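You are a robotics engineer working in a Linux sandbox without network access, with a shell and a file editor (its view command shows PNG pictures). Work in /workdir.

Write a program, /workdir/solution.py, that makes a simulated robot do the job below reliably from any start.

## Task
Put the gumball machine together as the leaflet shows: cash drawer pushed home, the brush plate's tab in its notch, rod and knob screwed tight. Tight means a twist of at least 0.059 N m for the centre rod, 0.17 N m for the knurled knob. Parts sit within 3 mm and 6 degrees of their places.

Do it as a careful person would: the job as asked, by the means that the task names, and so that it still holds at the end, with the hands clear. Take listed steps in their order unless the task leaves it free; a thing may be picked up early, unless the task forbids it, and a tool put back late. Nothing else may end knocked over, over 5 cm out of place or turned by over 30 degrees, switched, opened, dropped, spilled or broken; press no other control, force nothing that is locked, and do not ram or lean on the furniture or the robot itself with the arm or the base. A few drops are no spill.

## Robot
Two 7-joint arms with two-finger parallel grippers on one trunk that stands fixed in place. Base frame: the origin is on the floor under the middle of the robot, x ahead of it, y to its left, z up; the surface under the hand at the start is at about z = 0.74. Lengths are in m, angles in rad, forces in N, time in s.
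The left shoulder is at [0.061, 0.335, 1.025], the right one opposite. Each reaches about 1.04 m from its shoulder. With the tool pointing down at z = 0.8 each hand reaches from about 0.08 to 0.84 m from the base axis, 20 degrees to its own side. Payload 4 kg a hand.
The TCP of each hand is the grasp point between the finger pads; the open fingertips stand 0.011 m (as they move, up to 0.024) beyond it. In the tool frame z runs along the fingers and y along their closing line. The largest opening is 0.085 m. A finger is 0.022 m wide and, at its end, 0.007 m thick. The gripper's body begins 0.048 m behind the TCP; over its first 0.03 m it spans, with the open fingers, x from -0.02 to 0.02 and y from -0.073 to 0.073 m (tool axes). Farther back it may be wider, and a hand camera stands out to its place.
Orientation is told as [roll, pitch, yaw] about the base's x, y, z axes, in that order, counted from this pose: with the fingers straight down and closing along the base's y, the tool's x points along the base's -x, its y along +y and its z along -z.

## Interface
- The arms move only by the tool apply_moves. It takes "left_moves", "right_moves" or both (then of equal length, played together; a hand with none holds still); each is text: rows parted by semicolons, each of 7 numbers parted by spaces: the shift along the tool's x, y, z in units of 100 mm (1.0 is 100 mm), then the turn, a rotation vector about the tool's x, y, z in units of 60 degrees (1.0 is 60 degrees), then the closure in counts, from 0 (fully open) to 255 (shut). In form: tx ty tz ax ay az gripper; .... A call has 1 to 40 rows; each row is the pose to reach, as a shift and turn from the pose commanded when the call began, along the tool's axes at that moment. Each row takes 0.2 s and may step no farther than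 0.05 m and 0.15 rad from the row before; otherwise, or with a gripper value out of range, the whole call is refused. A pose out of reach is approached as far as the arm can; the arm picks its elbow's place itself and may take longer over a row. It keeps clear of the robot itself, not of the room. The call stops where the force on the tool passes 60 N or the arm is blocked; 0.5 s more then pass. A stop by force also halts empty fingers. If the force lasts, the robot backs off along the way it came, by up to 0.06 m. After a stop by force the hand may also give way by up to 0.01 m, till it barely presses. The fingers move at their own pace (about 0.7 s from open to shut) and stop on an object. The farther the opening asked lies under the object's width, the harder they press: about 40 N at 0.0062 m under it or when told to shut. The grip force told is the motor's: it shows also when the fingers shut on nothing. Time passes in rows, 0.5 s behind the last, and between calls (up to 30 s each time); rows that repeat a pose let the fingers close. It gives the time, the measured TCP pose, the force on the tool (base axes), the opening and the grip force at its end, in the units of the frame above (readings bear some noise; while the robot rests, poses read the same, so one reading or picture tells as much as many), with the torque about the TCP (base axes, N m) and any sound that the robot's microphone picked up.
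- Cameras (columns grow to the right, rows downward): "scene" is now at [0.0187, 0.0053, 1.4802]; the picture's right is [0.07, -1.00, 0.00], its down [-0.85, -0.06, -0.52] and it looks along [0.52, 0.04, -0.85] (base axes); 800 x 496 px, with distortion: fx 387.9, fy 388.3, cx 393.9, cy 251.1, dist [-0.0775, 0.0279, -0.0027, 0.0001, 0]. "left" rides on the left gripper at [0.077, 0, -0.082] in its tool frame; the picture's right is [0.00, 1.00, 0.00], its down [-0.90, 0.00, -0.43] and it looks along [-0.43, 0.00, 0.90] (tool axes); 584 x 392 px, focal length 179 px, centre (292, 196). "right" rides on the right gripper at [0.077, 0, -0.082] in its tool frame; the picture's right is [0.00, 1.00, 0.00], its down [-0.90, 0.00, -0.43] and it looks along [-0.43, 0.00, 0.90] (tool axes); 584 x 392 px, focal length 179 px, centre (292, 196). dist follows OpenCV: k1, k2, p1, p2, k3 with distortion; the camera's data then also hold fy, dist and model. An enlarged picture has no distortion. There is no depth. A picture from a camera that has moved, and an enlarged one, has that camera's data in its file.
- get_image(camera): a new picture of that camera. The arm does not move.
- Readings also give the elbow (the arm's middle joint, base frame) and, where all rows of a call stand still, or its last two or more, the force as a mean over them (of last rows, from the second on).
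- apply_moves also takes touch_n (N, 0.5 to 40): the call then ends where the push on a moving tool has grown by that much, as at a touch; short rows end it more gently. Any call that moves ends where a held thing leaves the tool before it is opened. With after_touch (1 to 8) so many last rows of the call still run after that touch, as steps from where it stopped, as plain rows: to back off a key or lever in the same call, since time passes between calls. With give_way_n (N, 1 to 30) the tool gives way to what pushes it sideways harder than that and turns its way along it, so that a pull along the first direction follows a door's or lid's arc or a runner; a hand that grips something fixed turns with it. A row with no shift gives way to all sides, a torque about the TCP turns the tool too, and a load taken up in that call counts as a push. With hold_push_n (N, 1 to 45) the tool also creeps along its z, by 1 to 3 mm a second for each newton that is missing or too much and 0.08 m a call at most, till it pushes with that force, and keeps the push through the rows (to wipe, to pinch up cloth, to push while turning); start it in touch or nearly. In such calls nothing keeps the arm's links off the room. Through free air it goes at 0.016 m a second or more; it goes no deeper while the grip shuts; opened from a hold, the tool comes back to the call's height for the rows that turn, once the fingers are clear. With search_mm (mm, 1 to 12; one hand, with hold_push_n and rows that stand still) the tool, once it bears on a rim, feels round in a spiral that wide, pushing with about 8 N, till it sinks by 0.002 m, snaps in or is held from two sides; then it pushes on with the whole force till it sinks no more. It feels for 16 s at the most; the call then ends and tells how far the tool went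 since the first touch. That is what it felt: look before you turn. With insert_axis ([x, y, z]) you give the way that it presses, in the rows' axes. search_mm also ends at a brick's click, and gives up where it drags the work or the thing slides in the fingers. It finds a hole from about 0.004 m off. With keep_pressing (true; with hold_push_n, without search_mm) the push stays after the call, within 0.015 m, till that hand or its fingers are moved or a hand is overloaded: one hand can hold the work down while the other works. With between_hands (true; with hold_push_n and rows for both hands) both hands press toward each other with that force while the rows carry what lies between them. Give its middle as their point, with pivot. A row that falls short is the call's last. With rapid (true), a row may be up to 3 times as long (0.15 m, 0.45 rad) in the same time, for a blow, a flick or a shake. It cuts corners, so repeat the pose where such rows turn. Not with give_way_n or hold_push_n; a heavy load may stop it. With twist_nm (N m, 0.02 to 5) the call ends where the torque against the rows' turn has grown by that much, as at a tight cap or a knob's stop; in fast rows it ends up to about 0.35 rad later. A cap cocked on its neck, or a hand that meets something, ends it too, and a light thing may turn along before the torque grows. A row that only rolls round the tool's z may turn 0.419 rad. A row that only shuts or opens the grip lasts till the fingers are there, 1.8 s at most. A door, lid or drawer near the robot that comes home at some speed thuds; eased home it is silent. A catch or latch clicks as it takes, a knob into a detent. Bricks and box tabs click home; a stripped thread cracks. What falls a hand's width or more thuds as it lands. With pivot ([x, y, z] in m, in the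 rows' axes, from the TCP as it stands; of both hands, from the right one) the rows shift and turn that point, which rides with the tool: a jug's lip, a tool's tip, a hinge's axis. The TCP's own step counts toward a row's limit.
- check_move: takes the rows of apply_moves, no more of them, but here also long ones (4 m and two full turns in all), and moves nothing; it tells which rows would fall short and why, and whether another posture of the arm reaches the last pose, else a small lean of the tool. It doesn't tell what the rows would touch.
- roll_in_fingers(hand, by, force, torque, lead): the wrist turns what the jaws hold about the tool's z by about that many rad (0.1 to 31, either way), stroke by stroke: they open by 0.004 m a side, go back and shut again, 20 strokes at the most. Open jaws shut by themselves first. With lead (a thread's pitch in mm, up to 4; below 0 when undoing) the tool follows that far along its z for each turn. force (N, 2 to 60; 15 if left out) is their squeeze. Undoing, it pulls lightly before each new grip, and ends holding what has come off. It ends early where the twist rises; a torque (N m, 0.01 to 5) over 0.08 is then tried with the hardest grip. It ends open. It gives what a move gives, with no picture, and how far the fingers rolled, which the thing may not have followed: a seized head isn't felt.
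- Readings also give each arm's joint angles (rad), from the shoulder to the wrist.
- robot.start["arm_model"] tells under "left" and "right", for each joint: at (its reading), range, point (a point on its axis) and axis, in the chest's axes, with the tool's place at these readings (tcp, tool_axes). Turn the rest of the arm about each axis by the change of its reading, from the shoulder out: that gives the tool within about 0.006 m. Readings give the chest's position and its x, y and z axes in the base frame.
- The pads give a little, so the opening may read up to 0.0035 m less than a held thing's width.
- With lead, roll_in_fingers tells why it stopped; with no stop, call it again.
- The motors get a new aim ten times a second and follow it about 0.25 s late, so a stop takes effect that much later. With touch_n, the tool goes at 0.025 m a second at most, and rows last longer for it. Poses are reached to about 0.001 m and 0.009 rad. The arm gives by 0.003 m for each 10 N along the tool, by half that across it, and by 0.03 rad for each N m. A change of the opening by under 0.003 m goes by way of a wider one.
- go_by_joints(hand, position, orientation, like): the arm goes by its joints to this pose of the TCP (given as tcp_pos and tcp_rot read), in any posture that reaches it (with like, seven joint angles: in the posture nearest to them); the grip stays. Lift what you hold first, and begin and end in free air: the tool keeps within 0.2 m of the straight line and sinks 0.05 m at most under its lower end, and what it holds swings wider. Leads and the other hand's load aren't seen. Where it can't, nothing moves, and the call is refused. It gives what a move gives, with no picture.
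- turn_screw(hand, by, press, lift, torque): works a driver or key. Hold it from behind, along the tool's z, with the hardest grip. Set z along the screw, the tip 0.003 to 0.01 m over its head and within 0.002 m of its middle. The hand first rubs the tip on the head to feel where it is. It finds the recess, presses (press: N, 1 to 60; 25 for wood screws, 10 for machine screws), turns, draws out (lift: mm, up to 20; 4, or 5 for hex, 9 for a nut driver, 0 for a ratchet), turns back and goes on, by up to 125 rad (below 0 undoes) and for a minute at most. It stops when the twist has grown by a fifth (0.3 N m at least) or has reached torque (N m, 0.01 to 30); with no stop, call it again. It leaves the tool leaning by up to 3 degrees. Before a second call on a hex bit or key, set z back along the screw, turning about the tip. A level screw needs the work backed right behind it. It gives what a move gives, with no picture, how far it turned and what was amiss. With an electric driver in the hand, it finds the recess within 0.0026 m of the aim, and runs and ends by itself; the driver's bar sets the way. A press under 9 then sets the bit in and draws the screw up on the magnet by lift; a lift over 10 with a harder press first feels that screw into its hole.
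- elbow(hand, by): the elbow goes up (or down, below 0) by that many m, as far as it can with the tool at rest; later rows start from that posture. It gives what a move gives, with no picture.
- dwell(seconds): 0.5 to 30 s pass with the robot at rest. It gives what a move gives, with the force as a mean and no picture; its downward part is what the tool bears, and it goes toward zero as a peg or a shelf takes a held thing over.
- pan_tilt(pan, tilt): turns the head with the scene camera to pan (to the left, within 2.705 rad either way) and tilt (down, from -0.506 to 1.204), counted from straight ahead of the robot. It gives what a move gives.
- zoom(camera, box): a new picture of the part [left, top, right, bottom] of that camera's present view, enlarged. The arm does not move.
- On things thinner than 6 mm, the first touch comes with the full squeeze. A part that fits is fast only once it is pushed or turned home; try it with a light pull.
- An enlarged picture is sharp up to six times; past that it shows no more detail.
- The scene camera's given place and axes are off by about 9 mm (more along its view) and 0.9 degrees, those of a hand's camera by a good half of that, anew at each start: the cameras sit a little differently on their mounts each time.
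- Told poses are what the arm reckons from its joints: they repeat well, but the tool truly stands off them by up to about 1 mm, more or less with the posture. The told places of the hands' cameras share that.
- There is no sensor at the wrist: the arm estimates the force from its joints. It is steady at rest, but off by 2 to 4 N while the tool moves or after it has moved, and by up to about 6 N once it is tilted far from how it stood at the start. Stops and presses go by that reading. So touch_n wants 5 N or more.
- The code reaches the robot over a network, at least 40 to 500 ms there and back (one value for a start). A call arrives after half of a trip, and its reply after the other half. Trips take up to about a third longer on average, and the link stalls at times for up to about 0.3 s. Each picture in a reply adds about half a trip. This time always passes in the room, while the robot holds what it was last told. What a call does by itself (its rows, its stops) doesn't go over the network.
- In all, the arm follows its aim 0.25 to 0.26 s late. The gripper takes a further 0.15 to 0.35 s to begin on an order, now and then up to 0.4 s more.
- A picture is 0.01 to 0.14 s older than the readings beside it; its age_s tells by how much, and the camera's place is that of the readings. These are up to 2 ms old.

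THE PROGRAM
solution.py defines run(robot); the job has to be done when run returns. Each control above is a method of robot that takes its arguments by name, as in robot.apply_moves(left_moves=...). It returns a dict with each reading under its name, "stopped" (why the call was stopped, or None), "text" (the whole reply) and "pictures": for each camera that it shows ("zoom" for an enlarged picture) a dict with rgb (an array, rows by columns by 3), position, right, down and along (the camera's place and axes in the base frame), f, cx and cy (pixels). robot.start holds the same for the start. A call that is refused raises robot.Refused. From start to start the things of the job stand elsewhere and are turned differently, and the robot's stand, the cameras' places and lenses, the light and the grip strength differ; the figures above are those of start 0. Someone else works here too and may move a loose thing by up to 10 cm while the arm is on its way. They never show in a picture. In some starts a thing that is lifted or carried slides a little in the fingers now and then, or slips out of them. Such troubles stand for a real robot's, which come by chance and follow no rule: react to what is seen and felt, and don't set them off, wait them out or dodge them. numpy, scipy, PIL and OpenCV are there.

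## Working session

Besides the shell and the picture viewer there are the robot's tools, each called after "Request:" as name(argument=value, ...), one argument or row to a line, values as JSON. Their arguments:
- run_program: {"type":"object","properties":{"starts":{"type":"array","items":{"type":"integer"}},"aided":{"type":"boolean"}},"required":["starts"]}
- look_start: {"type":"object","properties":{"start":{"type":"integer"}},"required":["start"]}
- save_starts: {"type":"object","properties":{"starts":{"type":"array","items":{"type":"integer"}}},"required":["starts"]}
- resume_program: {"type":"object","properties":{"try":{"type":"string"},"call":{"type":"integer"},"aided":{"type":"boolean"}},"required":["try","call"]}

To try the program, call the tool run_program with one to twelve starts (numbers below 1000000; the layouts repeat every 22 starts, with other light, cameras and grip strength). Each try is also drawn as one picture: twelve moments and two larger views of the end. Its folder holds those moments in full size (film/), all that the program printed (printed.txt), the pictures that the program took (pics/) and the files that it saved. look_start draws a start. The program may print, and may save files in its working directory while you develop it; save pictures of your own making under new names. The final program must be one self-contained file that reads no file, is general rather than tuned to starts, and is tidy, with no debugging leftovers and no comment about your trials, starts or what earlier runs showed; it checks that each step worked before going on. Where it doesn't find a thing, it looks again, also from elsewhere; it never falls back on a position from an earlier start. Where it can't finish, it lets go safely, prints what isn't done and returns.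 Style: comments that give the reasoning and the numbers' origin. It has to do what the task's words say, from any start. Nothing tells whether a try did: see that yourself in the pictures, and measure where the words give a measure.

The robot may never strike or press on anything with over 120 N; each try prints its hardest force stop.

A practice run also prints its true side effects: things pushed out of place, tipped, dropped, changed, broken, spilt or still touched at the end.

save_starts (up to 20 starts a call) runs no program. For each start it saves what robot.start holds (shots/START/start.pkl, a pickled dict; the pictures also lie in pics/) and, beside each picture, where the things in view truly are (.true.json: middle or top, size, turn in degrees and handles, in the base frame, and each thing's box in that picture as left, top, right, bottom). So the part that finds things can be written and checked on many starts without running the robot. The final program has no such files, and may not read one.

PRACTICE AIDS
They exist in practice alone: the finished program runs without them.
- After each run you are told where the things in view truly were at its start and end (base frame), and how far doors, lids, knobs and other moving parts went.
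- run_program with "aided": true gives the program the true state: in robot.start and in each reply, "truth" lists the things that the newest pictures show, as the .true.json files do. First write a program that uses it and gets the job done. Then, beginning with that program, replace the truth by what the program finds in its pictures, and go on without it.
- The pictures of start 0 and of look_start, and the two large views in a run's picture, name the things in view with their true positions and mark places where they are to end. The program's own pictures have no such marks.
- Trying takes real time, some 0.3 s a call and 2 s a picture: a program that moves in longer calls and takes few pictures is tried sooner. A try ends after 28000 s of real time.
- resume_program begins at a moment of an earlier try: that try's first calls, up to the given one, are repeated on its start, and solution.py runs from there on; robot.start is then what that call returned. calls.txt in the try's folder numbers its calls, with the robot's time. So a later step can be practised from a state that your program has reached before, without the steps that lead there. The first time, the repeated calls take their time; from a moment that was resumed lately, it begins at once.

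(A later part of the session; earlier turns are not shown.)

```bash
cd /workdir; cat src/s3* src/s5*
```

```text
# ---------------------------------------------------------------- pictures

def ramp(value, low, high):
    return np.clip((value - low) / (high - low), 0, 1)


def camera_of(picture):
    return frame(picture['position'], np.array([picture['right'], picture['down'], picture['along']]).T)


def zoom_box(picture, camera, points):
    """The part of a camera's whole picture that shows these points, at most six times enlarged."""
    size = np.array(picture['rgb'].shape[1::-1])
    local = put(np.linalg.inv(camera), points)
    pixels = local[:, :2] / np.maximum(local[:, 2:], 0.02) * picture['f'] + [picture['cx'], picture['cy']]
    low, high = np.clip([pixels.min(axis=0), pixels.max(axis=0)], 0, size)
    extent = size * np.clip(((high - low) / size).max(), 1 / 6, 1)
    corner = np.clip((low + high - extent) / 2, 0, size - extent)
    return [int(value) for value in (*corner, *(corner + extent))]


class View:
    """A picture without distortion. mount corrects the told frame of its camera: a shift and a
    turn, both in the camera's axes."""

    def __init__(self, picture, told, mount):
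        self.rgb, self.told, self.focal = picture['rgb'], told, picture['f']
        self.centre = np.array([picture['cx'], picture['cy']]) - 0.5
        self.size = np.array(self.rgb.shape[1::-1])
        # blind: what is never of account in this view, such as the fingers. hidden: what isn't now.
        self.hidden = self.blind = np.zeros(self.rgb.shape[:2], np.uint8)
        self.fields = {}
        self.remount(mount)

    def remount(self, mount):
        camera = self.told @ frame(mount[:3], spin(mount[3:]))
        self.eye, self.axes = camera[:3, 3], camera[:3, :3]

    def pixels(self, points):
        local = (points - self.eye) @ self.axes
        return local[..., :2] / np.maximum(local[..., 2:], 0.005) * self.focal + self.centre

    def scale(self, pose, points):
        """Pixels for each metre, at these points of a part."""
        middle = put(pose, points.sum(axis=0) / max(len(points), 1))
        return self.focal / max((middle - self.eye) @ self.axes[:, 2], 0.04)

    def inside(self, pixels):
        return ((pixels > 2) & (pixels < self.size - 3)).all(axis=-1)

    def sample(self, image, pixels):
        """The image's values at these pixels; 0 outside it."""
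        u, v = np.moveaxis(np.rint(np.clip(pixels, 0, self.size - 1)).astype(int), -1, 0)
        return image[v, u] * self.inside(pixels)

    def outline(self, pose, solids, margin=2):
        """A mask of what these convex solids cover."""
        mask = np.zeros_like(self.hidden)
        for solid in solids:
            hull = cv2.convexHull(np.clip(self.pixels(put(pose, solid)), -2e4, 2e4).astype(np.int32))
            cv2.fillConvexPoly(mask, hull, 1)
        return cv2.dilate(mask, np.ones((2 * margin + 1,) * 2, np.uint8))

    def cover(self, things, margin=2):
        """A mask of what these things (name: frame) cover, with so many pixels round them, and at
        least the 2.5 mm that their outlines blur in a close view."""
        mask = np.zeros_like(self.hidden)
        for name, pose in things.items():
            shape = SHAPES[name]
            mask |= self.outline(pose, shape.solids, max(margin, round(0.0025 * self.scale(pose, shape.hull))))
        return mask

    def hide(self, things):
        """From now on, these things (name: frame) are left out of account."""
        self.hidden = self.blind | self.cover(things)

    def focus(self, pose, things):
        """Hides what stands before this frame. The globe can be seen through."""
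        eye = upright(self.eye)
        self.hide({name: other for name, other in things.items()
                   if name != 'globe' and apart(other, pose) > 0.03 and apart(other, eye) < apart(pose, eye)})

    @cached_property
    def channels(self):
        """Light and two hues. Logarithms make contrasts independent of the light. Red counts
        double: glass and chrome differ from the green table by little else."""
        red, green, blue = np.log(self.rgb.astype(np.float32) + 16).transpose(2, 0, 1)
        return np.dstack([(red + green + blue) / 3, 2 * (red - green), blue - green])

    @cached_property
    def colours(self):
        """How much each pixel belongs to each class of colour, from 0 to 1. All is taken against
        the table's own colour, which takes out the light and the camera's cast."""
        smooth = cv2.GaussianBlur(self.channels, (0, 0), 1.2)
        greenness = -smooth[..., 1] / 2 - smooth[..., 2]
        table = np.median(smooth[greenness > 0.7 * np.percentile(greenness, 97)], axis=0)
        light, red, blue = (smooth - table).transpose(2, 0, 1)
        red = red / 2
        other = ramp(np.hypot(red, blue), 0.06, 0.14)
        pale = other * ramp(-red, -0.75, -0.6) * ramp(blue, -0.1, 0.0)
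        return dict(other=other, pale=pale, glass=ramp(red + blue, 0.03, 0.12),
                    red=ramp(red, 0.8, 1.0),
                    wood=ramp(red, 0.4, 0.5) * ramp(-blue, 0.0, 0.1) * ramp(-red, -1.1, -0.9),
                    black=pale * ramp(-light, 0.3, 0.6),
                    white=pale * ramp(light, 0.05, 0.25))

    def field(self, blur):
        """The edges at this scale, as complex numbers: the size tells how clear an edge is (0 to
        1), the phase is twice its normal's angle, so it doesn't matter which side is lighter."""
        blur = 2 ** (round(2 * np.log2(max(blur, 1))) / 2)
        if blur not in self.fields:
            smooth = cv2.GaussianBlur(self.channels, (0, 0), blur)
            gx, gy = (cv2.Sobel(smooth, -1, i, 1 - i, scale=blur / 8) for i in (1, 0))
            xx, yy, xy = (gx * gx).sum(axis=2), (gy * gy).sum(axis=2), (gx * gy).sum(axis=2)
            peak = cv2.dilate(xx + yy, np.ones((2 * int(blur) + 1,) * 2, np.uint8))
            grain = 3 * np.median((xx + yy)[::4, ::4]) + 0.012 ** 2
            self.fields[blur] = (xx - yy + 2j * xy) / (peak + grain)
        return self.fields[blur]

    def project(self, shape, pose):
        """The shape's visible edge points (own frame), their pixels and the edges' normals."""
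        points, directions = shape.edges(pose, self.eye)
        pixels = self.pixels(put(pose, points))
        along = self.pixels(put(pose, points + 1e-4 * directions)) - pixels
        normals = along[:, ::-1] * [1, -1] / (norm(along, axis=1, keepdims=True) + 1e-9)
        return points, pixels, normals

    def search(self, shape, poses, shifts, step):
        """The best of these frames with any of these shifts, which lie a step apart."""
        best, field = (-np.inf, poses[0]), None
        for pose in poses:
            points, _, normals = self.project(shape, pose)
            if field is None:
                field = self.field(0.7 * step * self.scale(pose, points))
            pixels = self.pixels(put(pose, points) + shifts[:, None])
            clear = (self.sample(field, pixels) * (normals @ [1, -1j]) ** 2).real
            score = ((clear - 0.2) * self.sample(1 - self.hidden, pixels)).sum(axis=1)
            if score.max() > best[0]:
                best = (score.max(), moved(pose, np.r_[shifts[score.argmax()], 0, 0, 0]))
        return best[1]

    def clearness(self, shape, pose):
        """For each edge point of the shape: how clear its edge is, and whether it is in sight."""
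        points, pixels, normals = self.project(shape, pose)
        shown = self.sample(1 - self.hidden, pixels)
        field = self.field(0.5 * MM * self.scale(pose, points))
        return (self.sample(field, pixels) * (normals @ [1, -1j]) ** 2).real * shown, shown

    def match(self, shape, pose):
        """How clearly the picture shows the shape's edges there, and what share of them it could
        show; both from 0 to 1."""
        clear, shown = self.clearness(shape, pose)
        return clear.sum() / max(shown.sum(), 12) / shape.faint, shown.sum() / max(len(shown), 1)

    def evidence(self, shape, pose):
        """An edge that shows speaks for the frame, one that should and doesn't against it."""
        clear, shown = self.clearness(shape, pose)
        return (clear - 0.25 * shown).sum()

    def bareness(self, shape, pose, others):
        """The share of bare table in a band round the shape, where no other things cover it."""
        inner, outer = (self.outline(pose, shape.solids, round(width * self.scale(pose, shape.hull)))
                        for width in (0.003, 0.009))
        band = outer > (inner | self.blind | self.cover(others, 6))
        return 1 - self.colours['other'][band].sum() / max(band.sum(), 1)

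    def best(self, shape, poses):
        return max(poses, key=lambda pose: self.evidence(shape, pose))

    def snap(self, shape, pose, reach):
        """For the shape's edge points, the clearest edges within reach: points, pixels, normals."""
        points, pixels, normals = self.project(shape, pose)
        keep = self.sample(1 - self.hidden, pixels) > 0
        points, pixels, normals = points[keep], pixels[keep], normals[keep]
        if not len(points):
            return points, pixels, normals
        reach = max(reach * self.scale(pose, points), 1.5)
        across = np.arange(-np.ceil(reach) - 1.5, np.ceil(reach) + 1.6, 0.5)
        profile = 0
        for along in (-3, -1.5, 0, 1.5, 3):
            grid = ((pixels + along * normals[:, ::-1] * [1, -1])[:, None]
                    + across[:, None] * normals[:, None]).astype(np.float32)
            profile = profile + cv2.remap(self.channels, grid[..., 0], grid[..., 1], cv2.INTER_LINEAR,
                                          borderMode=cv2.BORDER_REPLICATE) / 5
        slope = norm(profile[:, 4:] + profile[:, 3:-1] - profile[:, 1:-3] - profile[:, :-4], axis=2)
        across = across[2:-2]
        left, middle, right = slope[:, :-2], slope[:, 1:-1], slope[:, 2:]
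        peaks = np.sqrt(middle) * ((middle >= left) & (middle > right) & (middle > 0.03))
        peaks *= np.exp(-(across[1:-1] / reach) ** 2)
        pick = np.arange(len(points)), peaks.argmax(axis=1)
        bend = np.minimum(left[pick] - 2 * middle[pick] + right[pick], -1e-6)
        offset = across[1:-1][pick[1]] + 0.25 * (left[pick] - right[pick]) / bend
        keep = peaks[pick] > 0
        return points[keep], (pixels + offset[:, None] * normals)[keep], normals[keep]

    def misses(self, pose, snapped):
        """By how many mm the shape's edges miss the snapped ones."""
        points, pixels, normals = snapped
        miss = ((self.pixels(put(pose, points)) - pixels) * normals).sum(axis=1)
        return miss / (self.scale(pose, points) * MM)

    def fit(self, shape, pose, freedom, reaches=(2.5, 1.5, 0.8, 0.6)):
        """The frame that lays the shape's edges on the picture's. freedom: the directions, as rows
        of shift and turn, in which it may change."""
        # Unknowns of like size: 1 is a mm, or a turn that moves the part's rim by about that.
        freedom = np.asarray(freedom, float) * [MM, MM, MM, 0.02, 0.02, 0.02]
        for reach in reaches:
            snapped = self.snap(shape, pose, reach * MM)
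            if len(snapped[0]) < 8:
                break
            change = solve(lambda x: self.misses(moved(pose, x @ freedom), snapped),
                           len(freedom), reach / 3)
            pose = moved(pose, change @ freedom)
        return pose


def solve(misses, count, tolerance):
    """Least squares from zero, with little weight on misses far over the tolerance. A weak pull
    toward zero keeps unknowns at rest that the picture doesn't tell."""
    return least_squares(lambda x: np.r_[misses(x), 0.03 * x], np.zeros(count), loss='cauchy',
                         f_scale=tolerance, xtol=1e-4, ftol=1e-5, max_nfev=30).x


SLIDE, TURN, LIFT, LEAN = np.eye(6)[[0, 1]], np.eye(6)[[5]], np.eye(6)[[2]], np.eye(6)[[3, 4]]


# ---------------------------------------------------------------- the arms
# A hand's pose is (x, y, z, heading, tilt, cant). With no tilt and cant the fingers point down,
# and the heading is the way from the TCP to the hand's camera. A tilt swings the fingers toward
# the camera's side, a cant sideways. Changing the heading alone keeps a held part level.

UPPER_ARM, FOREARM, HAND = 0.4208, 0.3143, 0.3095   # from the arm's model
STRETCH = 0.718                                     # shoulder to wrist; the straight arm has 0.735
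PLAIN_POSTURE = [0, 0.24, 0, 1.2, 0, 1.0, 0]        # the joints of a parked arm with none twisted
OVERTURN = np.diag([-1.0, 1, -1])                   # the tool's axes when its told turn is zero


def tool_frame(pose):
    c, s = np.cos(pose[3]), np.sin(pose[3])
    return frame(pose[:3], np.array([[c, s, 0], [s, -c, 0], [0, 0, -1]]) @ spin([pose[5], pose[4], 0]))


def pose_of(tool, heading):
    """The pose of this tool frame, with its heading within half a turn of the given one."""
    heading += wrap(np.arctan2(tool[1, 0] + tool[0, 1], tool[0, 0] - tool[1, 1]) - heading)
    level = tool_frame([0, 0, 0, heading, 0, 0])
    cant, tilt, _ = Rotation.from_matrix(level[:3, :3].T @ tool[:3, :3]).as_rotvec()
    return np.r_[tool[:3, 3], heading, tilt, cant]


def shifted(pose, shift):
    return np.r_[pose[:3] + shift, pose[3:]]


def backed(pose, distance):
    """The pose, drawn back along the fingers."""
    return shifted(pose, -distance * tool_frame(pose)[:3, 2])


def look_pose(point, heading, tilt, height):
    """The pose, this high over the point, whose camera has the point clear of the fingers:
    0.27 rad from their direction."""
    camera = 0.077 * np.array([np.cos(tilt), np.sin(tilt)]) + 0.082 * np.array([-np.sin(tilt), np.cos(tilt)])
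    ahead = camera[0] + (height + camera[1]) * np.tan(tilt - 0.27)
    return np.r_[point - ahead * unit(heading) + height * UP, heading, tilt, 0]


def between(a, b, step, turn):
    """Even steps from pose a to pose b, without a."""
    count = max(1, int(np.ceil(max(norm((b - a)[:3]) / step, norm((b - a)[3:]) / turn))))
    return [a + (b - a) * (i + 1) / count for i in range(count)]


def fingertip(opening):
    """How far the fingertips stand beyond the TCP. They swing on links 57 mm long."""
    return np.sqrt(0.05715 ** 2 - (opening / 2 - 0.0055) ** 2) - 0.0324


def finger_solids(opening):
    """What of the hand its camera sees: pads, fingers, links and palm, in the tool's frame."""
    half, tip = opening / 2 / MM, fingertip(opening) / MM
    right = [corners(-12, 12, half - 1.2, half + 8, tip - 38, tip + 0.5),
             corners(-14, 14, half + 5, half + 19, tip - 60, tip - 17),
             np.r_[corners(-20, 20, half - 1, half + 32, tip - 44, tip - 42), corners(-20, 20, 5, 75, -62, -58)]]
    return [solid * MM for solid in (*right, *(solid * [1, -1, 1] for solid in right),
                                     corners(-38, 38, -40, 40, -85, -48))]


def hand_lumps(opening):
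    """The hand as lumps (x, y, z, level radius, half height) in the tool's frame."""
    half, tip = opening / 2 / MM, fingertip(opening) / MM
    right = [(6, half + 4, tip - 6, 7), (-6, half + 4, tip - 6, 7), (0, half + 8, tip - 28, 13),
             (0, half + 14, tip - 55, 20), (0, 53, -58, 21), (0, 22, -68, 21), (52, 22, -150, 26)]
    middle = [(0, 0, -116, 39), (0, 0, -170, 48), (0, 0, -240, 50),     # palm and wrist
              (90, 0, -94, 20), (62, 0, -95, 16), (-38, 0, -98, 18)]    # camera, bracket, plug
    lumps = np.array(right + [(x, -y, z, r) for x, y, z, r in right] + middle) * MM
    return lumps[:, [0, 1, 2, 3, 3]]


class Arm:
    """One arm, its hand and the hand's camera."""

    def __init__(self, robot, side):
        self.robot, self.side = robot, side
        self.sign = 1 if side == 'left' else -1
        self.shoulder = np.array([0.061, 0.335 * self.sign, 1.025])
        # High, and out of the scene camera's view and the other arm's way.
        self.parking = np.array([0.67, 0.32 * self.sign, 1.24, 0, 0.7, 0])
        # The last joint is mid-range when the camera is on the far side, so it tells the winding.
        start = robot.start[side + '_tcp_pos']
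        self.pose = np.r_[start, self.azimuth(start) - self.sign * robot.start[side + '_joint angles'][6], 0, 0]
        self.read(robot.start)
        self.follow()
        self.closure = 0
        self.whole_picture = robot.start['pictures'][side]
        self.camera = np.linalg.inv(self.tool) @ camera_of(self.whole_picture)
        self.mount = np.zeros(6)
        self.calibrated = False
        self.load = None            # the name of the part in the fingers,
        self.held = None            # and its frame in the tool's
        self.exit = []              # the poses that lead out of a tight place

    def read(self, reply):
        turn = Rotation.from_euler('xyz', reply[self.side + '_tcp_rot']).as_matrix()
        self.tool = frame(reply[self.side + '_tcp_pos'], turn @ OVERTURN)
        self.opening, self.joints = reply[self.side + '_opening'], np.array(reply[self.side + '_joint angles'])
        self.real = pose_of(self.tool, self.pose[3])

    def follow(self):
        """After a stop or a push, the commanded pose has followed the hand."""
        self.pose, self.marks = self.real, np.zeros((0, 6))

    def reckon(self):
        """Rows count from the commanded pose, which is not told. After a stop it is known only from
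        one reading, and 5 mrad there are 3 mm after a long way. So the poses since then are fitted
        to their readings at rest, each as six marks round the TCP."""
        marks = 0.13 * np.r_[np.eye(3), -np.eye(3)]     # here 3 mrad weigh as much as 0.4 mm
        self.marks = np.r_[self.marks, np.c_[put(tool_frame(self.pose), marks), put(self.tool, marks)]]
        middle = self.marks.mean(axis=0)
        aimed, reached = np.hsplit(self.marks - middle, 2)
        turn = Rotation.align_vectors(reached, aimed)[0].as_matrix()
        change = frame(middle[3:] - turn @ middle[:3], turn)
        self.marks[:, :3] = put(change, self.marks[:, :3])
        self.pose = pose_of(change @ tool_frame(self.pose), self.pose[3])

    def parked(self):
        return norm(self.pose - self.parking) < 0.02

    def untwist(self):
        """An arm may begin with its shoulder half a turn round and bent backward. Rows keep it so,
        and it then can't swing across. Parked, it has room to change its posture."""
        if abs(self.joints - PLAIN_POSTURE).max() > 1.2:
            turn = Rotation.from_matrix(tool_frame(self.parking)[:3, :3] @ OVERTURN).as_euler('xyz')
            with suppress(self.robot.Refused):      # it may still do as it is
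                self.read(self.robot.go_by_joints(hand=self.side, position=self.parking[:3].tolist(),
                                                  orientation=turn.tolist(), like=PLAIN_POSTURE))
                self.follow()

    def azimuth(self, point):
        return np.arctan2(point[1] - self.shoulder[1], point[0] - self.shoulder[0])

    def pose_for(self, part, held):
        """The pose that brings a part, held so, to this frame."""
        return pose_of(part @ np.linalg.inv(held), self.azimuth(part[:3, 3]))

    def wrist(self, pose):
        """The wrist as seen from the shoulder, and the least and greatest level distance that it
        can have at its height. Nearer in, the upper arm would stand upright and flip over."""
        wrist = backed(pose, HAND)[:3] - self.shoulder
        least = UPPER_ARM * np.sin(0.2) + np.sqrt(max(
            FOREARM ** 2 - (UPPER_ARM * np.cos(0.2) - wrist[2]) ** 2, 0.2 ** 2))
        return wrist, least, np.sqrt(max(STRETCH ** 2 - wrist[2] ** 2, least ** 2))

    def reaches(self, pose):
        """Whether the arm takes this pose with some way left in every joint."""
        wrist, least, most = self.wrist(pose)
        azimuth = np.arctan2(wrist[1], wrist[0])
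        if not least - MM <= norm(wrist[:2]) <= most + MM or abs(pose[3] - azimuth) > 2.55:
            return False
        slope = np.arctan2(wrist[2], norm(wrist[:2])) - np.arccos(
            (FOREARM ** 2 + wrist @ wrist - UPPER_ARM ** 2) / (2 * FOREARM * norm(wrist)))
        ahead, _, up = tool_frame(pose)[:3, 2] @ spin(azimuth * UP) @ spin([0, -slope, 0])
        # The hand has to hang under the forearm's line: on its way across, the wrist would flip over.
        return up < -0.1 and 0.3 < np.arccos(np.clip(ahead, -1, 1)) < 1.95

    def in_reach(self, pose):
        """The pose, shifted toward the shoulder or away from it as far as the reach demands."""
        wrist, least, most = self.wrist(pose)
        distance = norm(wrist[:2])
        return shifted(pose, wrist * [1, 1, 0] * (np.clip(distance, least, most) / distance - 1))

    def play(self, poses, **options):
        """One row for each pose. Returns why the arm stopped short, or None."""
        while poses:
            # A call has 40 rows at most, and its turns stay under half a turn to be unambiguous.
            count = next((i for i, pose in enumerate(poses[:40]) if abs(pose[3] - self.pose[3]) > 2.8), 40)
            batch, poses = poses[:count], poses[count:]
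            back = np.linalg.inv(tool_frame(self.pose))
            rows = []
            for pose in batch:
                change = back @ tool_frame(pose)
                row = np.r_[change[:3, 3] * 10, Rotation.from_matrix(change[:3, :3]).as_rotvec() * 3 / np.pi]
                rows.append(' '.join(f'{value:.5f}' for value in row) + f' {self.closure}')
            reply = self.robot.apply_moves(**{self.side + '_moves': ';'.join(rows)}, **options)
            self.read(reply)
            self.pose, stopped, off = batch[-1], reply['stopped'], self.real - batch[-1]
            # A load or a push bends the arm by some mm; much more than that is a fault.
            if not stopped and 'hold_push_n' not in options and (norm(off[:3]) > 0.02 or norm(off[3:]) > 0.08):
                stopped = 'it fell short'
            if stopped or 'hold_push_n' in options:
                self.follow()
            if self.load and 'left the tool' in (stopped or ''):
                self.read(self.robot.dwell(seconds=1))      # the fingers close on what is left
            if self.load and self.opening < GRIPS[self.load].width / 3:
                name, self.load = self.load, None
                raise Setback(f'the {name} has slipped out of the fingers', name, self.tool @ self.held)
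            if stopped:
                return stopped
        return None

    def move(self, *goals, speed=0.15, touch=0):
        """Goes straight from goal to goal. With touch (N), returns whether it met something."""
        poses = [self.pose]
        for goal in goals:
            poses += between(poses[-1], goal, speed * 0.2, 0.13)
        stopped = self.play(poses[1:], **({'touch_n': touch} if touch else {}))
        if stopped and not touch:
            raise Setback(f'the {self.side} arm was stopped: {stopped}')
        return bool(stopped)

    def leave(self):
        """Backs out of a tight place."""
        way, self.exit = self.exit, []
        self.move(*way, speed=0.08)

    def press(self, poses, force, **options):
        """Plays these poses while it pushes straight down."""
        down = [round(float(value), 4) for value in -self.tool[2, :3]]
        self.play(poses, hold_push_n=force, insert_axis=down, **options)

    def set_fingers(self, opening):
        """A count of closure is 0.335 mm."""
        self.closure = int(np.clip(round((0.0853 - opening) / 0.000335), 0, 255))
        self.play([self.pose])

    def release(self, opening):
        self.load = None
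        self.set_fingers(opening)

    def roll(self, angle, torque):
        """Screws with the fingers. Returns how far they turned, and whether the twist was reached."""
        self.load = None
        reply = self.robot.roll_in_fingers(hand=self.side, by=angle, force=15, torque=torque,
                                           lead=float(np.copysign(PITCH / MM, angle)))
        self.read(reply)
        self.follow()
        self.closure = int(np.clip(round((0.0853 - self.opening) / 0.000335), 0, 255))
        return reply['fingers rolled'], 'twist' in (reply['stopped'] or '')

    def view(self, points):
        """An enlarged picture of these points. The camera's frame is taken from the hand's at
        rest, so that what is measured in it goes with the poses that the hand is sent to."""
        self.read(self.robot.dwell(seconds=0.5))
        self.reckon()
        told = self.tool @ self.camera
        box = zoom_box(self.whole_picture, told @ frame(self.mount[:3], spin(self.mount[3:])), points)
        view = View(self.robot.zoom(camera=self.side, box=box)['pictures']['zoom'], told, self.mount)
        view.hidden = view.blind = view.outline(self.tool, finger_solids(self.opening))
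        return view

    def shadow(self, view, tool):
        """A mask of what the held part hides in a view, with the tool at this frame."""
        return view.outline(tool @ self.held, SHAPES[self.load].solids if self.load != 'globe' else [])

    def would_see(self, pose, shape, place):
        """The share of a shape's edges that would show past fingers and load from this pose."""
        tool = tool_frame(pose)
        view = View(self.whole_picture, tool @ self.camera, self.mount)
        view.hidden = view.outline(tool, finger_solids(self.opening)) | self.shadow(view, tool)
        return view.sample(1 - view.hidden, view.project(shape, place)[1]).mean()
```

```bash
cd /workdir; cat src/s6*
```

```text
# ---------------------------------------------------------------- planning

ORDER = ('drawer', 'wheel', 'plate', 'rod', 'globe', 'ring', 'lid', 'knob')

# How a part is gripped: its width there, and the opening to come with; the height of the lowest
# corner of the fingertips, and the middle of the contact, in the part's frame; the headings, as
# first and step from the part's x, or None for any; the greatest tilt with which it is mounted.
Grip = namedtuple('Grip', 'width opening low point headings lean')
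GRIPS = dict(
    body=Grip(0.014, 0.036, 0.086, (0, 0, 0.094), None, 0.3),                   # by its post
    drawer=Grip(0.013, 0.034, 0.004, (0.0445, 0, 0.012), (0, np.pi), 0.3),      # by its handle
    wheel=Grip(0.024, 0.044, 0.013, (0, 0, 0.020), None, 0.3),                  # by the hubs,
    plate=Grip(0.033, 0.050, 0.0045, (0, 0, 0.010), (0, np.pi / 2), 0.15),      # clear of the springs
    rod=Grip(0.012, 0.032, 0.074, (0, 0, 0.092), (np.pi / 2, np.pi / 3), 0.6),  # across the flats
    globe=Grip(0.052, 0.076, 0.102, (0, 0, 0.108), None, 0.3),                  # by its neck
    ring=Grip(0.060, 0.080, 0.002, (0, 0, 0.008), None, 0.15),
    lid=Grip(0.022, 0.042, 0.0175, (0, 0, 0.022), None, 0.15),                  # by its boss
    knob=Grip(0.0245, 0.046, 0.004, (0, 0, 0.009), None, 0.0))

# Heights of a part's foot over the body's, found by touch: when home, and when it hovers clear of
# the stud that it goes over. Rod and knob bear on their threads this much above home.
SEAT = dict(drawer=0.012, wheel=0.078, plate=0.089, rod=0.104, globe=0.094, ring=0.1975, lid=0.205, knob=0.231)
HOVER = dict(drawer=0.020, wheel=0.122, plate=0.122, rod=0.150, globe=0.250, ring=0.248, lid=0.248, knob=0.248)
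THREAD = dict(rod=0.006, knob=0.006)
PITCH = 0.001
STROKE = 0.8        # how far the wrist turns at a stroke when the fingers screw
# The drawer's middle before the body's axis: hovering clear of the plinth, with its end on the
# plinth's lip, far enough in to stay when let go, and home.
DRAWER_CLEAR, DRAWER_LIP, DRAWER_IN, DRAWER_HOME = 0.120, 0.1055, 0.050, 0.0242
BACK = 0.075        # a hand comes from this far behind its grip, where its camera sees all the part
RAISE = 0.035       # a part is lifted straight up by this, which also frees the rod from its peg
TILTS = (0, 0.15, -0.15, 0.3, -0.3, 0.45, 0.6, 0.75)
SLANTS = (0.65, -0.65, 0.92, -0.92, 1.12, -1.12, 1.57, -1.57)
STEEP = 1.2         # tilted less against a part's axis, the hand clears the table when that stands

Plan = namedtuple('Plan', 'cost arm grip goal')     # goal: the frame that the part is carried to


def seat_of(name, body, height=None, out=DRAWER_HOME, yaw=0.0):
    """A part's frame on the body, home unless told otherwise."""
    return body @ upright((out * (name == 'drawer'), 0), yaw, SEAT[name] if height is None else height)


def landing_of(name, body, yaw=0.0):
    """A part's frame when it has been lowered onto the body, and is not yet screwed."""
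    return seat_of(name, body, SEAT[name] + THREAD.get(name, 0), yaw=yaw)


def standoff(tilt):
    """How far out on the drawer's handle a leaning finger has to go to keep off the drawer's
    front, which stands 13 mm over the handle's middle."""
    return max(0.013 * abs(np.tan(tilt)) + 0.012 / np.cos(tilt) - 0.0135, 0)


def grip_pose(name, part, heading, tilt, beside=np.inf):
    """The pose that grips a standing part. The pads are 22 mm wide, so a tilt lowers one of their
    corners. That one is kept at its height, and brought toward the middle of the contact. The
    other stays within beside of the part's axis."""
    grip, slope = GRIPS[name], abs(tilt)
    height = grip.low + 0.011 * np.sin(slope)
    x, ahead = 0, min(0.009 * np.sin(slope), beside - 0.011 * np.cos(slope))
    if name == 'drawer':
        x, ahead = grip.point[0] + standoff(tilt), (grip.point[2] - height) * np.tan(slope)
    tips = put(part, np.array([x, 0, height])) + np.sign(tilt) * ahead * unit(heading)
    return backed(np.r_[tips, heading, tilt, 0], fingertip(grip.width))


def grip_poses(name, part, azimuth, lean):
    """The poses that grip a part as it is, tilted against its axis by lean at the most."""
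    grip, shape, fall = GRIPS[name], SHAPES[name], lean_of(part)
    if fall > np.pi - TIPPED:       # on its head, it is gripped as though that were its foot
        part = turned(part, put(part, shape.middle), np.pi * part[:3, 1])
    headings = azimuth - yaw_of(part) + steps(2.4, 0.3)
    if TIPPED < lean_of(part):
        headings = np.arctan2(part[2, 1], part[2, 0]) + np.array([0, np.pi])
    elif grip.headings:
        headings = grip.headings[0] + np.arange(0, 6.28, grip.headings[1])
    # A part that has tipped over is gripped so that the hand clears the table before and after
    # it has turned the part by a quarter.
    tilts, beside = (SLANTS, shape.radius - 0.0015) if fall > TIPPED else (TILTS, np.inf)
    return [pose_of(part @ tool_frame(grip_pose(name, np.eye(4), heading, tilt, beside)), azimuth)
            for heading, tilt in product(headings, tilts)
            if abs(tilt) <= lean and (name != 'drawer' or standoff(tilt) < 0.01)]


def righted(part, grip):
    """The axes with which a part, gripped so, is set down again. One on its head is laid on its
    side first. One that lies so that it can only be gripped squarely stays on its side."""
    tool = tool_frame(grip)
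    if lean_of(part) > np.pi - TIPPED:
        return spin(-np.sign(grip[4]) * np.pi / 2 * tool[:3, 1]) @ part[:3, :3]
    return np.eye(3) if tool[:3, 2] @ part[:3, 2] < -np.cos(STEEP) else part[:3, :3]


def rise_of(name, part):
    """How far a part is lifted straight up. One that has tipped over needs room to swing."""
    return RAISE + GRIPS[name].point[2] * (lean_of(part) > TIPPED)


def part_lumps(name, pose):
    """A part as flat lumps along its foot."""
    lumps = []
    for x, y, length, width, rounding, _ in SHAPES[name].columns:
        short = max(min(length, width), 0.008 * (length > 0))
        spots = product(*(np.linspace(-1, 1, 2 * int(np.ceil(size / 0.03)) + 1) * size if size > 0 else [0]
                          for size in (length - short, width - short)))
        lumps += [(x + u, y + v, 0, rounding + 1.25 * short, 0) for u, v in spots]
    return placed(pose, np.array(lumps))


def placed(pose, lumps):
    return np.c_[put(pose, lumps[:, :3]), lumps[:, 3:]]


def along(poses, lumps):
    """The lumps of a hand and its load, at each of these poses."""
    return np.array([placed(tool_frame(pose), lumps) for pose in poses])


def laden(name, held):
    return np.r_[hand_lumps(GRIPS[name].width), part_lumps(name, held)]


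def gaps(lumps, things):
    """For each pose's lumps, how far they keep from these things (name: frame) or over them."""
    least = np.full(lumps.shape[:-2], 1.0)
    for name, pose in things.items():
        columns = SHAPES[name].columns
        local = put(np.linalg.inv(pose), lumps[..., None, :3])
        beside = norm(np.maximum(abs(local[..., :2] - columns[:, :2]) - columns[:, 2:4], 0), axis=-1)
        beyond = np.maximum(local[..., 2] - columns[:, 5], -local[..., 2])
        gap = np.maximum(beside - columns[:, 4] - lumps[..., 3:4], beyond - lumps[..., 4:])
        least = np.minimum(least, gap.min(axis=(-2, -1)))
    return least


def without(things, *names):
    return {name: pose for name, pose in things.items() if name not in names}


def around(things, name, pose):
    """The things that a hand at this part has to keep clear of: not those that it sits on."""
    return {other: place for other, place in things.items()
            if other != name and (name == 'drawer' or apart(place, pose) > 0.03)}


def cheapest(plans):
    return min(plans, key=lambda plan: plan.cost, default=None)


def ranked(plans):
    """The plans that are possible, the best first."""
    return sorted((plan for plan in plans if plan.cost < np.inf), key=lambda plan: plan.cost)


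def distinct(plans, by_heading):
    """The first of these plans for each arm and tilt, and for each heading too if asked."""
    firsts = {}
    for plan in plans:
        firsts.setdefault((plan.arm.side, round(plan.grip[4], 2), round(plan.grip[3], 2) * by_heading), plan)
    return list(firsts.values())


def best_of(plans):
    return next(iter(ranked(plans)), None)


class Planner:
    """Chooses grips, places and ways. things always maps names to frames."""

    def __init__(self, arms, table):
        self.arms, self.table = arms, table

    def room(self, lumps):
        return (lookup(self.table.room, lumps) - lumps[..., 3]).min(axis=-1)

    def price(self, arm, poses, lumps, things):
        """What speaks against these poses: little room, tilt, a wound wrist. Infinite if they
        are out of reach or touch something."""
        if not all(arm.reaches(pose) for pose in poses):
            return np.inf
        swept = along(poses, lumps)
        # The chart of tall things errs on the safe side: the leaflet leans away.
        gap = min(gaps(swept, things).min(), self.room(swept).min() + 0.005)
        # The fingers may come near the table, the rest of the hand may not.
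        over = swept[..., 2] - swept[..., 4] - TABLE - 0.005 * (swept[..., 4] > 0.015)
        if gap < 0.004 or over[swept[..., 4] > 0].min() < 0:
            return np.inf
        return (40 * max(0.022 - gap, 0) + abs(poses[0][4]) + 2 * abs(poses[0][5])
                + 0.05 * (poses[0][3] - arm.azimuth(poses[0])) ** 2)

    def lookouts(self, point, things, arms=None):
        """Plans to look at this point from above all loose things, each from another side; the
        best first."""
        plans = []
        for arm, turn in product(arms or self.arms, (0, 0.7, -0.7)):
            poses = [look_pose(point, arm.azimuth(point) + turn, tilt, max(z - point[2], 0.1))
                     for tilt, z in product((0.25, 0.5, 0.7, 0.9), (0.94, 1.03))]
            unparking = 0.1 * arm.parked()
            plans.append(cheapest(Plan(self.price(arm, [pose], hand_lumps(0.085), things) + pose[2] + unparking,
                                       arm, pose, None) for pose in poses))
        return ranked(plans)

    def sighting(self, arm, hover, base, things):
        """A pose near the hovering one, from which the camera sees the base past the held part."""
        lumps, others, options = laden(arm.load, arm.held), without(things, arm.load), []
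        for back, side, rise in product((0.045, 0.025), (0, 0.04, -0.04, 0.08, -0.08, 0.14, -0.14), (0.005, 0.04, 0.08)):
            shift = rise * UP - back * unit(hover[3]) + side * unit(hover[3] + np.pi / 2)
            pose = shifted(hover, shift)
            if self.price(arm, [pose], lumps, others) < np.inf:
                hidden = 1 - arm.would_see(pose, MOUNTED[base], things[base])
                # Seen end on, the grey rod hardly shows before the grey parts under it.
                end_on = max(0.035 - apart(tool_frame(pose) @ arm.camera, things[base]), 0) * (base == 'rod')
                options.append(Plan(norm(shift) + hidden ** 3 + 3 * end_on, arm, pose, None))
        return cheapest(options).grip if options else hover

    def screwing(self, name, things):
        """A plan to turn a part that sits on its thread, with room for the wrist's strokes."""
        part, plans = things[name], []
        for arm, turn in product(self.arms, steps(1.5, 0.5)):
            poses = [grip_pose(name, part, arm.azimuth(part[:3, 3]) + turn + stroke, 0)
                     for stroke in (0, -STROKE, STROKE)]
            cost = self.price(arm, poses, hand_lumps(GRIPS[name].opening), around(things, name, part))
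            plans.append(Plan(cost, arm, poses[0], None))
        return best_of(plans)

    def grips(self, name, part, things, lean=np.inf):
        """The ways to pick this part up, the best first."""
        grip, plans = GRIPS[name], []
        lumps = np.r_[hand_lumps(grip.opening), hand_lumps(grip.width)]
        for arm in self.arms:
            for pose in grip_poses(name, part, arm.azimuth(part[:3, 3]), lean):
                poses = [pose, backed(pose, BACK / 2), backed(pose, BACK), shifted(pose, rise_of(name, part) * UP)]
                cost = self.price(arm, poses, lumps, around(things, name, part))
                # With a finger between its springs, the plate has little play.
                cost += 0.7 * (name == 'plate' and abs(wrap(pose[3] - yaw_of(part), np.pi)) < 0.1)
                plans.append(Plan(cost, arm, pose, None))
        return ranked(plans)

    def mounting(self, arm, name, held, things):
        """The cheapest way for this arm to mount a part that it holds so: cost and hovering frame."""
        body = things['body']
        if name == 'drawer':
            stops = [seat_of(name, body, HOVER[name], DRAWER_CLEAR), seat_of(name, body, out=DRAWER_LIP),
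                     seat_of(name, body, out=0.08), seat_of(name, body, out=DRAWER_IN)]
            poses = [arm.pose_for(stop, held) for stop in stops]
            poses.append(shifted(poses[0], 0.05 * UP))
            cost = max(self.price(arm, poses, hand_lumps(GRIPS[name].opening), without(things, name)),
                       self.price(arm, poses, laden(name, held), without(things, name, 'body')))
            # From behind the handle, the camera sees little of the drawer.
            return cost + 0.4 * (held[0, 0] > 0), stops[0]
        yaws = [0.0]
        if name != 'plate':
            yaws = (arm.azimuth(body[:3, 3]) - arm.pose_for(body, held)[3]) + np.array([0, 0.5, -0.5, 1, -1, 1.6, -1.6])
        beside = around(things, name, body)
        options = []
        for yaw in yaws:
            stops = [seat_of(name, body, height, yaw=yaw) for height in (HOVER[name], SEAT[name])]
            poses = [arm.pose_for(stop, held) for stop in stops]
            options.append((self.price(arm, poses, hand_lumps(GRIPS[name].opening), beside), stops[0]))
            if options[-1][0] < abs(poses[0][4]) + 0.05:
                break
        return min(options, key=lambda option: option[0])

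    def direct(self, name, part, things):
        """The best plan to pick the part up and mount it in one go, or None."""
        plans = []
        # A round part can be mounted with any heading, so one grip for each arm and tilt will do.
        for plan in distinct(self.grips(name, part, things, GRIPS[name].lean), name in ('drawer', 'plate')):
            cost, goal = self.mounting(plan.arm, name, np.linalg.inv(tool_frame(plan.grip)) @ part, things)
            plans.append(plan._replace(cost=plan.cost + cost, goal=goal))
        return best_of(plans)

    def nominal(self, arm, name, part, tilt):
        """Whether the arm reaches a part at this frame with its camera on the far side."""
        return arm.reaches(grip_pose(name, part, arm.azimuth(part[:3, 3]), tilt))

    def mounters(self, name, body):
        """The arms and tilts that reach over the body with this part."""
        over = body @ upright((0, 0), z=HOVER[name] + 0.004)
        return [(arm, tilt) for arm, tilt in product(self.arms, TILTS)
                if 0 <= tilt <= GRIPS[name].lean and self.nominal(arm, name, over, tilt)]

    def spots(self, radius, things):
        """Places on the table for a part of this radius, and how much room it has at each."""
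        spots = CELLS[::5, ::5][self.table.top[::5, ::5] > radius + 0.02]
        lumps = np.c_[spots, np.tile([radius, 0], (len(spots), 1))][:, None]
        return spots, np.minimum(gaps(lumps, things), lookup(self.table.room, spots) - radius - 0.01)

    def placings(self, arm, name, held, spot, things, axes):
        """Plans to set a part, held so, down at this spot, leaning as with these axes; the best
        first."""
        rest, plans = SHAPES[name].laid(axes), []
        unturned = arm.pose_for(upright(spot) @ rest, held)[3]
        for turn in (0, 0.6, -0.6, 1.2, -1.2, 1.8, -1.8, 2.4, -2.4):
            goal = upright(spot, arm.azimuth(spot) + turn - unturned) @ rest
            pose = arm.pose_for(goal, held)
            poses = [pose, backed(pose, BACK), shifted(pose, RAISE * UP)]
            plans.append(Plan(self.price(arm, poses, hand_lumps(GRIPS[name].opening), things), arm, pose, goal))
        return ranked(plans)

    def refuge(self, arm, things, taken):
        """A plan to be rid of the held part, as it was and near where it came from, but not at
        the places taken."""
        name, others = arm.load, without(things, arm.load)
        axes = things[name][:3, :3] if lean_of(things[name]) > TIPPED else np.eye(3)
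        spots, free = self.spots(SHAPES[name].spread(things[name]), others)
        for place in taken:
            free[norm(spots - place, axis=1) < 0.12] = 0
        cost = norm(spots - things[name][:3, 3], axis=1) + 12 * np.maximum(0.05 - free, 0)
        plans = (best_of(self.placings(arm, name, arm.held, spots[i], others, axes))
                 for i in np.argsort(cost) if free[i] > 0.012)
        return next(filter(None, plans), None)

    def aside(self, name, things, lanes, site):
        """A plan to stand the part clear of the lanes, if possible where it can be mounted from
        once the body is at the site. A part that has tipped over may need more than one such step."""
        part, shape, others = things[name], SHAPES[name], without(things, name)
        spots, free = self.spots(shape.spread(part), others)
        free = np.minimum(free, self.spots(shape.spread(part), {'body': site})[1] - 0.01)
        if len(lanes):
            beside = norm(spots[:, None, :2] - lanes[:, :2], axis=2) - lanes[:, 3] - shape.radius
            free = np.minimum(free, np.maximum(beside, lanes[:, 2] - lanes[:, 4] - TABLE - shape.height).min(axis=1))
        # A spot is good if it is near, roomy and at an easy reach for an arm that can mount the part.
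        helpers = [arm for arm, _ in self.mounters(name, site)] or self.arms
        strain = np.min([abs(norm(spots[:, :2] - arm.shoulder[:2], axis=1) - 0.53) for arm in helpers], axis=0)
        way = norm(spots[:, :2] - part[:2, 3], axis=1)
        cost = way + 12 * np.maximum(0.05 - free, 0) + 6 * np.maximum(strain - 0.11, 0)
        grips = self.grips(name, part, things, STEEP) or self.grips(name, part, things)
        grips = distinct(grips, bool(GRIPS[name].headings))
        grips = [plan for plan in grips if plan.cost < grips[0].cost + 0.5][:8]
        # What blocks the drawer now is cleared away before its turn.
        later = {'body': site} if len(lanes) else {**others, 'body': site}
        plans, stopgap = [], None
        for i in [i for i in np.argsort(cost) if free[i] > 0.022]:
            if plans and cost[i] + grips[0].cost > cheapest(plans).cost or len(plans) > 5:
                break
            for plan in grips:
                held, axes = np.linalg.inv(tool_frame(plan.grip)) @ part, righted(part, plan.grip)
                stands = lean_of(axes) < TIPPED
                placings = self.placings(plan.arm, name, held, spots[i], others, axes)
                for placing in placings[:1 if stands and not GRIPS[name].headings else None]:
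                    option = plan._replace(cost=plan.cost + placing.cost + cost[i], goal=placing.goal)
                    stopgap = stopgap or (option if way[i] > 0.04 and stands else None)
                    onward = (self.direct(name, placing.goal, later) if stands
                              else best_of(self.grips(name, placing.goal, later, STEEP)))
                    if onward:
                        plans.append(option._replace(cost=option.cost + onward.cost))
        return cheapest(plans) or stopgap

    def pushing(self, things):
        """A plan for shut fingertips to push the drawer home; its pose is the one at the end."""
        drawer, plans = seat_of('drawer', things['body']), []
        out = drawer[:3, 0]
        for arm, side, tilt in product(self.arms, (0, np.pi), TILTS[:6]):
            azimuth = arm.azimuth(drawer[:3, 3])
            pose = grip_pose('drawer', drawer, azimuth + wrap(yaw_of(drawer) + side - azimuth), tilt)
            # From the grip on the handle to behind it: its last 7.5 mm, half a pad, and what a
            # tilt brings forward of the pad over the handle's height.
            pose = shifted(pose, out * (0.0075 + 0.011 / np.cos(tilt) + 0.007 * abs(np.tan(tilt)) - standoff(tilt)))
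            poses = [pose, shifted(pose, 0.036 * out), shifted(pose, 0.036 * out + 0.06 * UP)]
            plans.append(Plan(self.price(arm, poses, hand_lumps(0.0), without(things, 'drawer')), arm, pose, None))
        return best_of(plans)

    def drawer_lane(self, fixed):
        """The cost and the lumps of the easiest way to put the drawer in, or None."""
        drawer, options = seat_of('drawer', fixed['body']), []
        push = self.pushing(fixed)
        for arm, side, tilt in product(self.arms if push else (), (0, np.pi), TILTS[:5]):
            held = np.linalg.inv(tool_frame(grip_pose('drawer', drawer, yaw_of(drawer) + side, tilt))) @ drawer
            options.append((self.mounting(arm, 'drawer', held, fixed)[0], arm, held))
        cost, arm, held = min(options, key=lambda option: option[0], default=(np.inf, None, None))
        if cost == np.inf:
            return None
        poses = [arm.pose_for(seat_of('drawer', fixed['body'], out=out), held)
                 for out in np.linspace(DRAWER_IN, DRAWER_CLEAR, 4)]
        lumps = np.r_[hand_lumps(GRIPS['drawer'].opening), part_lumps('drawer', held)]
        return cost + push.cost, np.vstack([*along(poses, lumps), *along([push.grip], hand_lumps(0.0))])

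    def site(self, things):
        """Where the body is to stand. Returns its frame, the lanes that its way there and the
        drawer's need, and the parts in those. Each part to be handled twice costs 1."""
        body = things['body']
        fixed = {name: things[name] for name in ('block', 'rod') if name in things}
        loose = without(things, 'body', *fixed)
        picks = {name: {(arm, tilt) for arm, tilt in product(self.arms, TILTS)
                        if self.nominal(arm, name, moved(things[name], np.r_[RAISE * UP, 0, 0, 0]), tilt)}
                 for name in ORDER[1:] if name in things}
        options = []
        for shift in product(steps(0.24, 0.02), steps(0.24, 0.02), [0]):
            site, way = moved(body, np.r_[shift, 0, 0, 0]), norm(shift)
            if way and (way < 0.025 or lookup(self.table.top, site[:3, 3]) < 0.09
                        or lookup(self.table.room, site[:3, 3]) < 0.13):
                continue
            # A shifted body ends a few mm off its aim, so it is aimed well inside the reach.
            spare = moved(site, np.r_[0.012 * unit(0.0) * bool(way), 0, 0, 0])
            able = {name: set(self.mounters(name, spare)) for name in ORDER[1:]}
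            if not all(able.values()) or 'rod' in picks and not able['rod'] & picks['rod']:
                continue
            track = np.vstack([part_lumps('body', moved(body, np.r_[np.array(shift) * share, 0, 0, 0]))
                               for share in np.linspace(0.3, 1, 2 + int(way / 0.03))])[:None if way else 0]
            if way and gaps(track, fixed) < 0.008:
                continue
            blockers = {name for name in loose if way and gaps(track, {name: loose[name]}) < 0.008}
            twice = {name for name in picks if not able[name] & picks[name]}
            options.append((0.7 * bool(way) + 6 * way, blockers, twice, site, track))
        best = None
        for cost, blockers, twice, site, track in sorted(options, key=lambda o: o[0] + len(o[1] | o[2])):
            if best and cost + len(blockers | twice) > best[0]:
                break
            lane = self.drawer_lane({**fixed, 'body': site})
            if lane:
                blockers = blockers | {name for name in without(loose, 'drawer')
                                       if gaps(lane[1], {name: loose[name]}) < 0.01}
                cost += lane[0] + len(blockers | twice)
                if not best or cost < best[0]:
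                    best = (cost, site, np.r_[track, lane[1]], sorted(blockers))
        if not best:
            raise GiveUp('there is no place for the body where the hands can work on it')
        return best[1:]

    def route(self, arm, goal, lumps, things, least):
        """Poses that lead up, over and down to the goal: as low as the things allow, but at
        least this high. Near tall things the hand turns on a detour toward the robot."""
        def polar(pose):
            azimuth = arm.azimuth(pose)
            return np.r_[norm(pose[:2] - arm.shoulder[:2]), azimuth / 2, pose[2], pose[3] - azimuth, pose[4:]]

        def plain(pose):
            return np.r_[arm.shoulder[:2] + pose[0] * unit(2 * pose[1])[:2], pose[2], pose[3] + 2 * pose[1], pose[4:]]

        def raised(pose, height):
            """Up there the wrist may not bend far enough, so an empty hand gives up some tilt."""
            poses = [np.r_[pose[:2], max(pose[2], height), pose[3], share * pose[4:]] for share in (1, 0.5, 0)]
            return next((pose for pose in poses if arm.load or arm.reaches(arm.in_reach(plain(pose)))), poses[0])

        start, end = polar(arm.pose), polar(goal)
        best = None
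        for height, detour in product(np.arange(least, 1.2, 0.025), (0, 0.5, 1)):
            up, over = raised(start, height), raised(end, height)
            place = (up[:3] + over[:3]) / 2
            place[:2] += detour * (np.array([0.5, -0.2 * arm.sign]) - place[:2])
            stops = [start, up, *([np.r_[place, up[3:]], np.r_[place, over[3:]]] if detour else []), over, end]
            poses = [arm.pose] + [arm.in_reach(plain(pose)) for a, b in zip(stops, stops[1:]) if norm(b - a) > 1e-4
                                  for pose in between(a, b, 0.022, 0.09)] + [goal]
            swept = along(poses, lumps)
            way = np.r_[0, np.cumsum(norm(np.diff(poses, axis=0)[:, :2], axis=1))]
            lacks = []
            for gap in (gaps(swept, things), self.room(swept)):
                # Near its ends, a way needs no more room than they have.
                need = np.minimum(0.022, np.minimum(gap[0] + way / 3, gap[-1] + (way[-1] - way) / 3) - 0.003)
                lacks.append(max((need - gap).max(), 0))
            cost = 50 * lacks[0] + 10 * lacks[1] + height + 0.05 * detour
            if not best or cost < best[0]:
                best = (cost, lacks[0], poses[1:])
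            if best[0] <= height + 0.025:
                break
        if best[1] > 0.012:
            raise Setback(f'the {arm.side} hand has no free way')
        return best[2]
```

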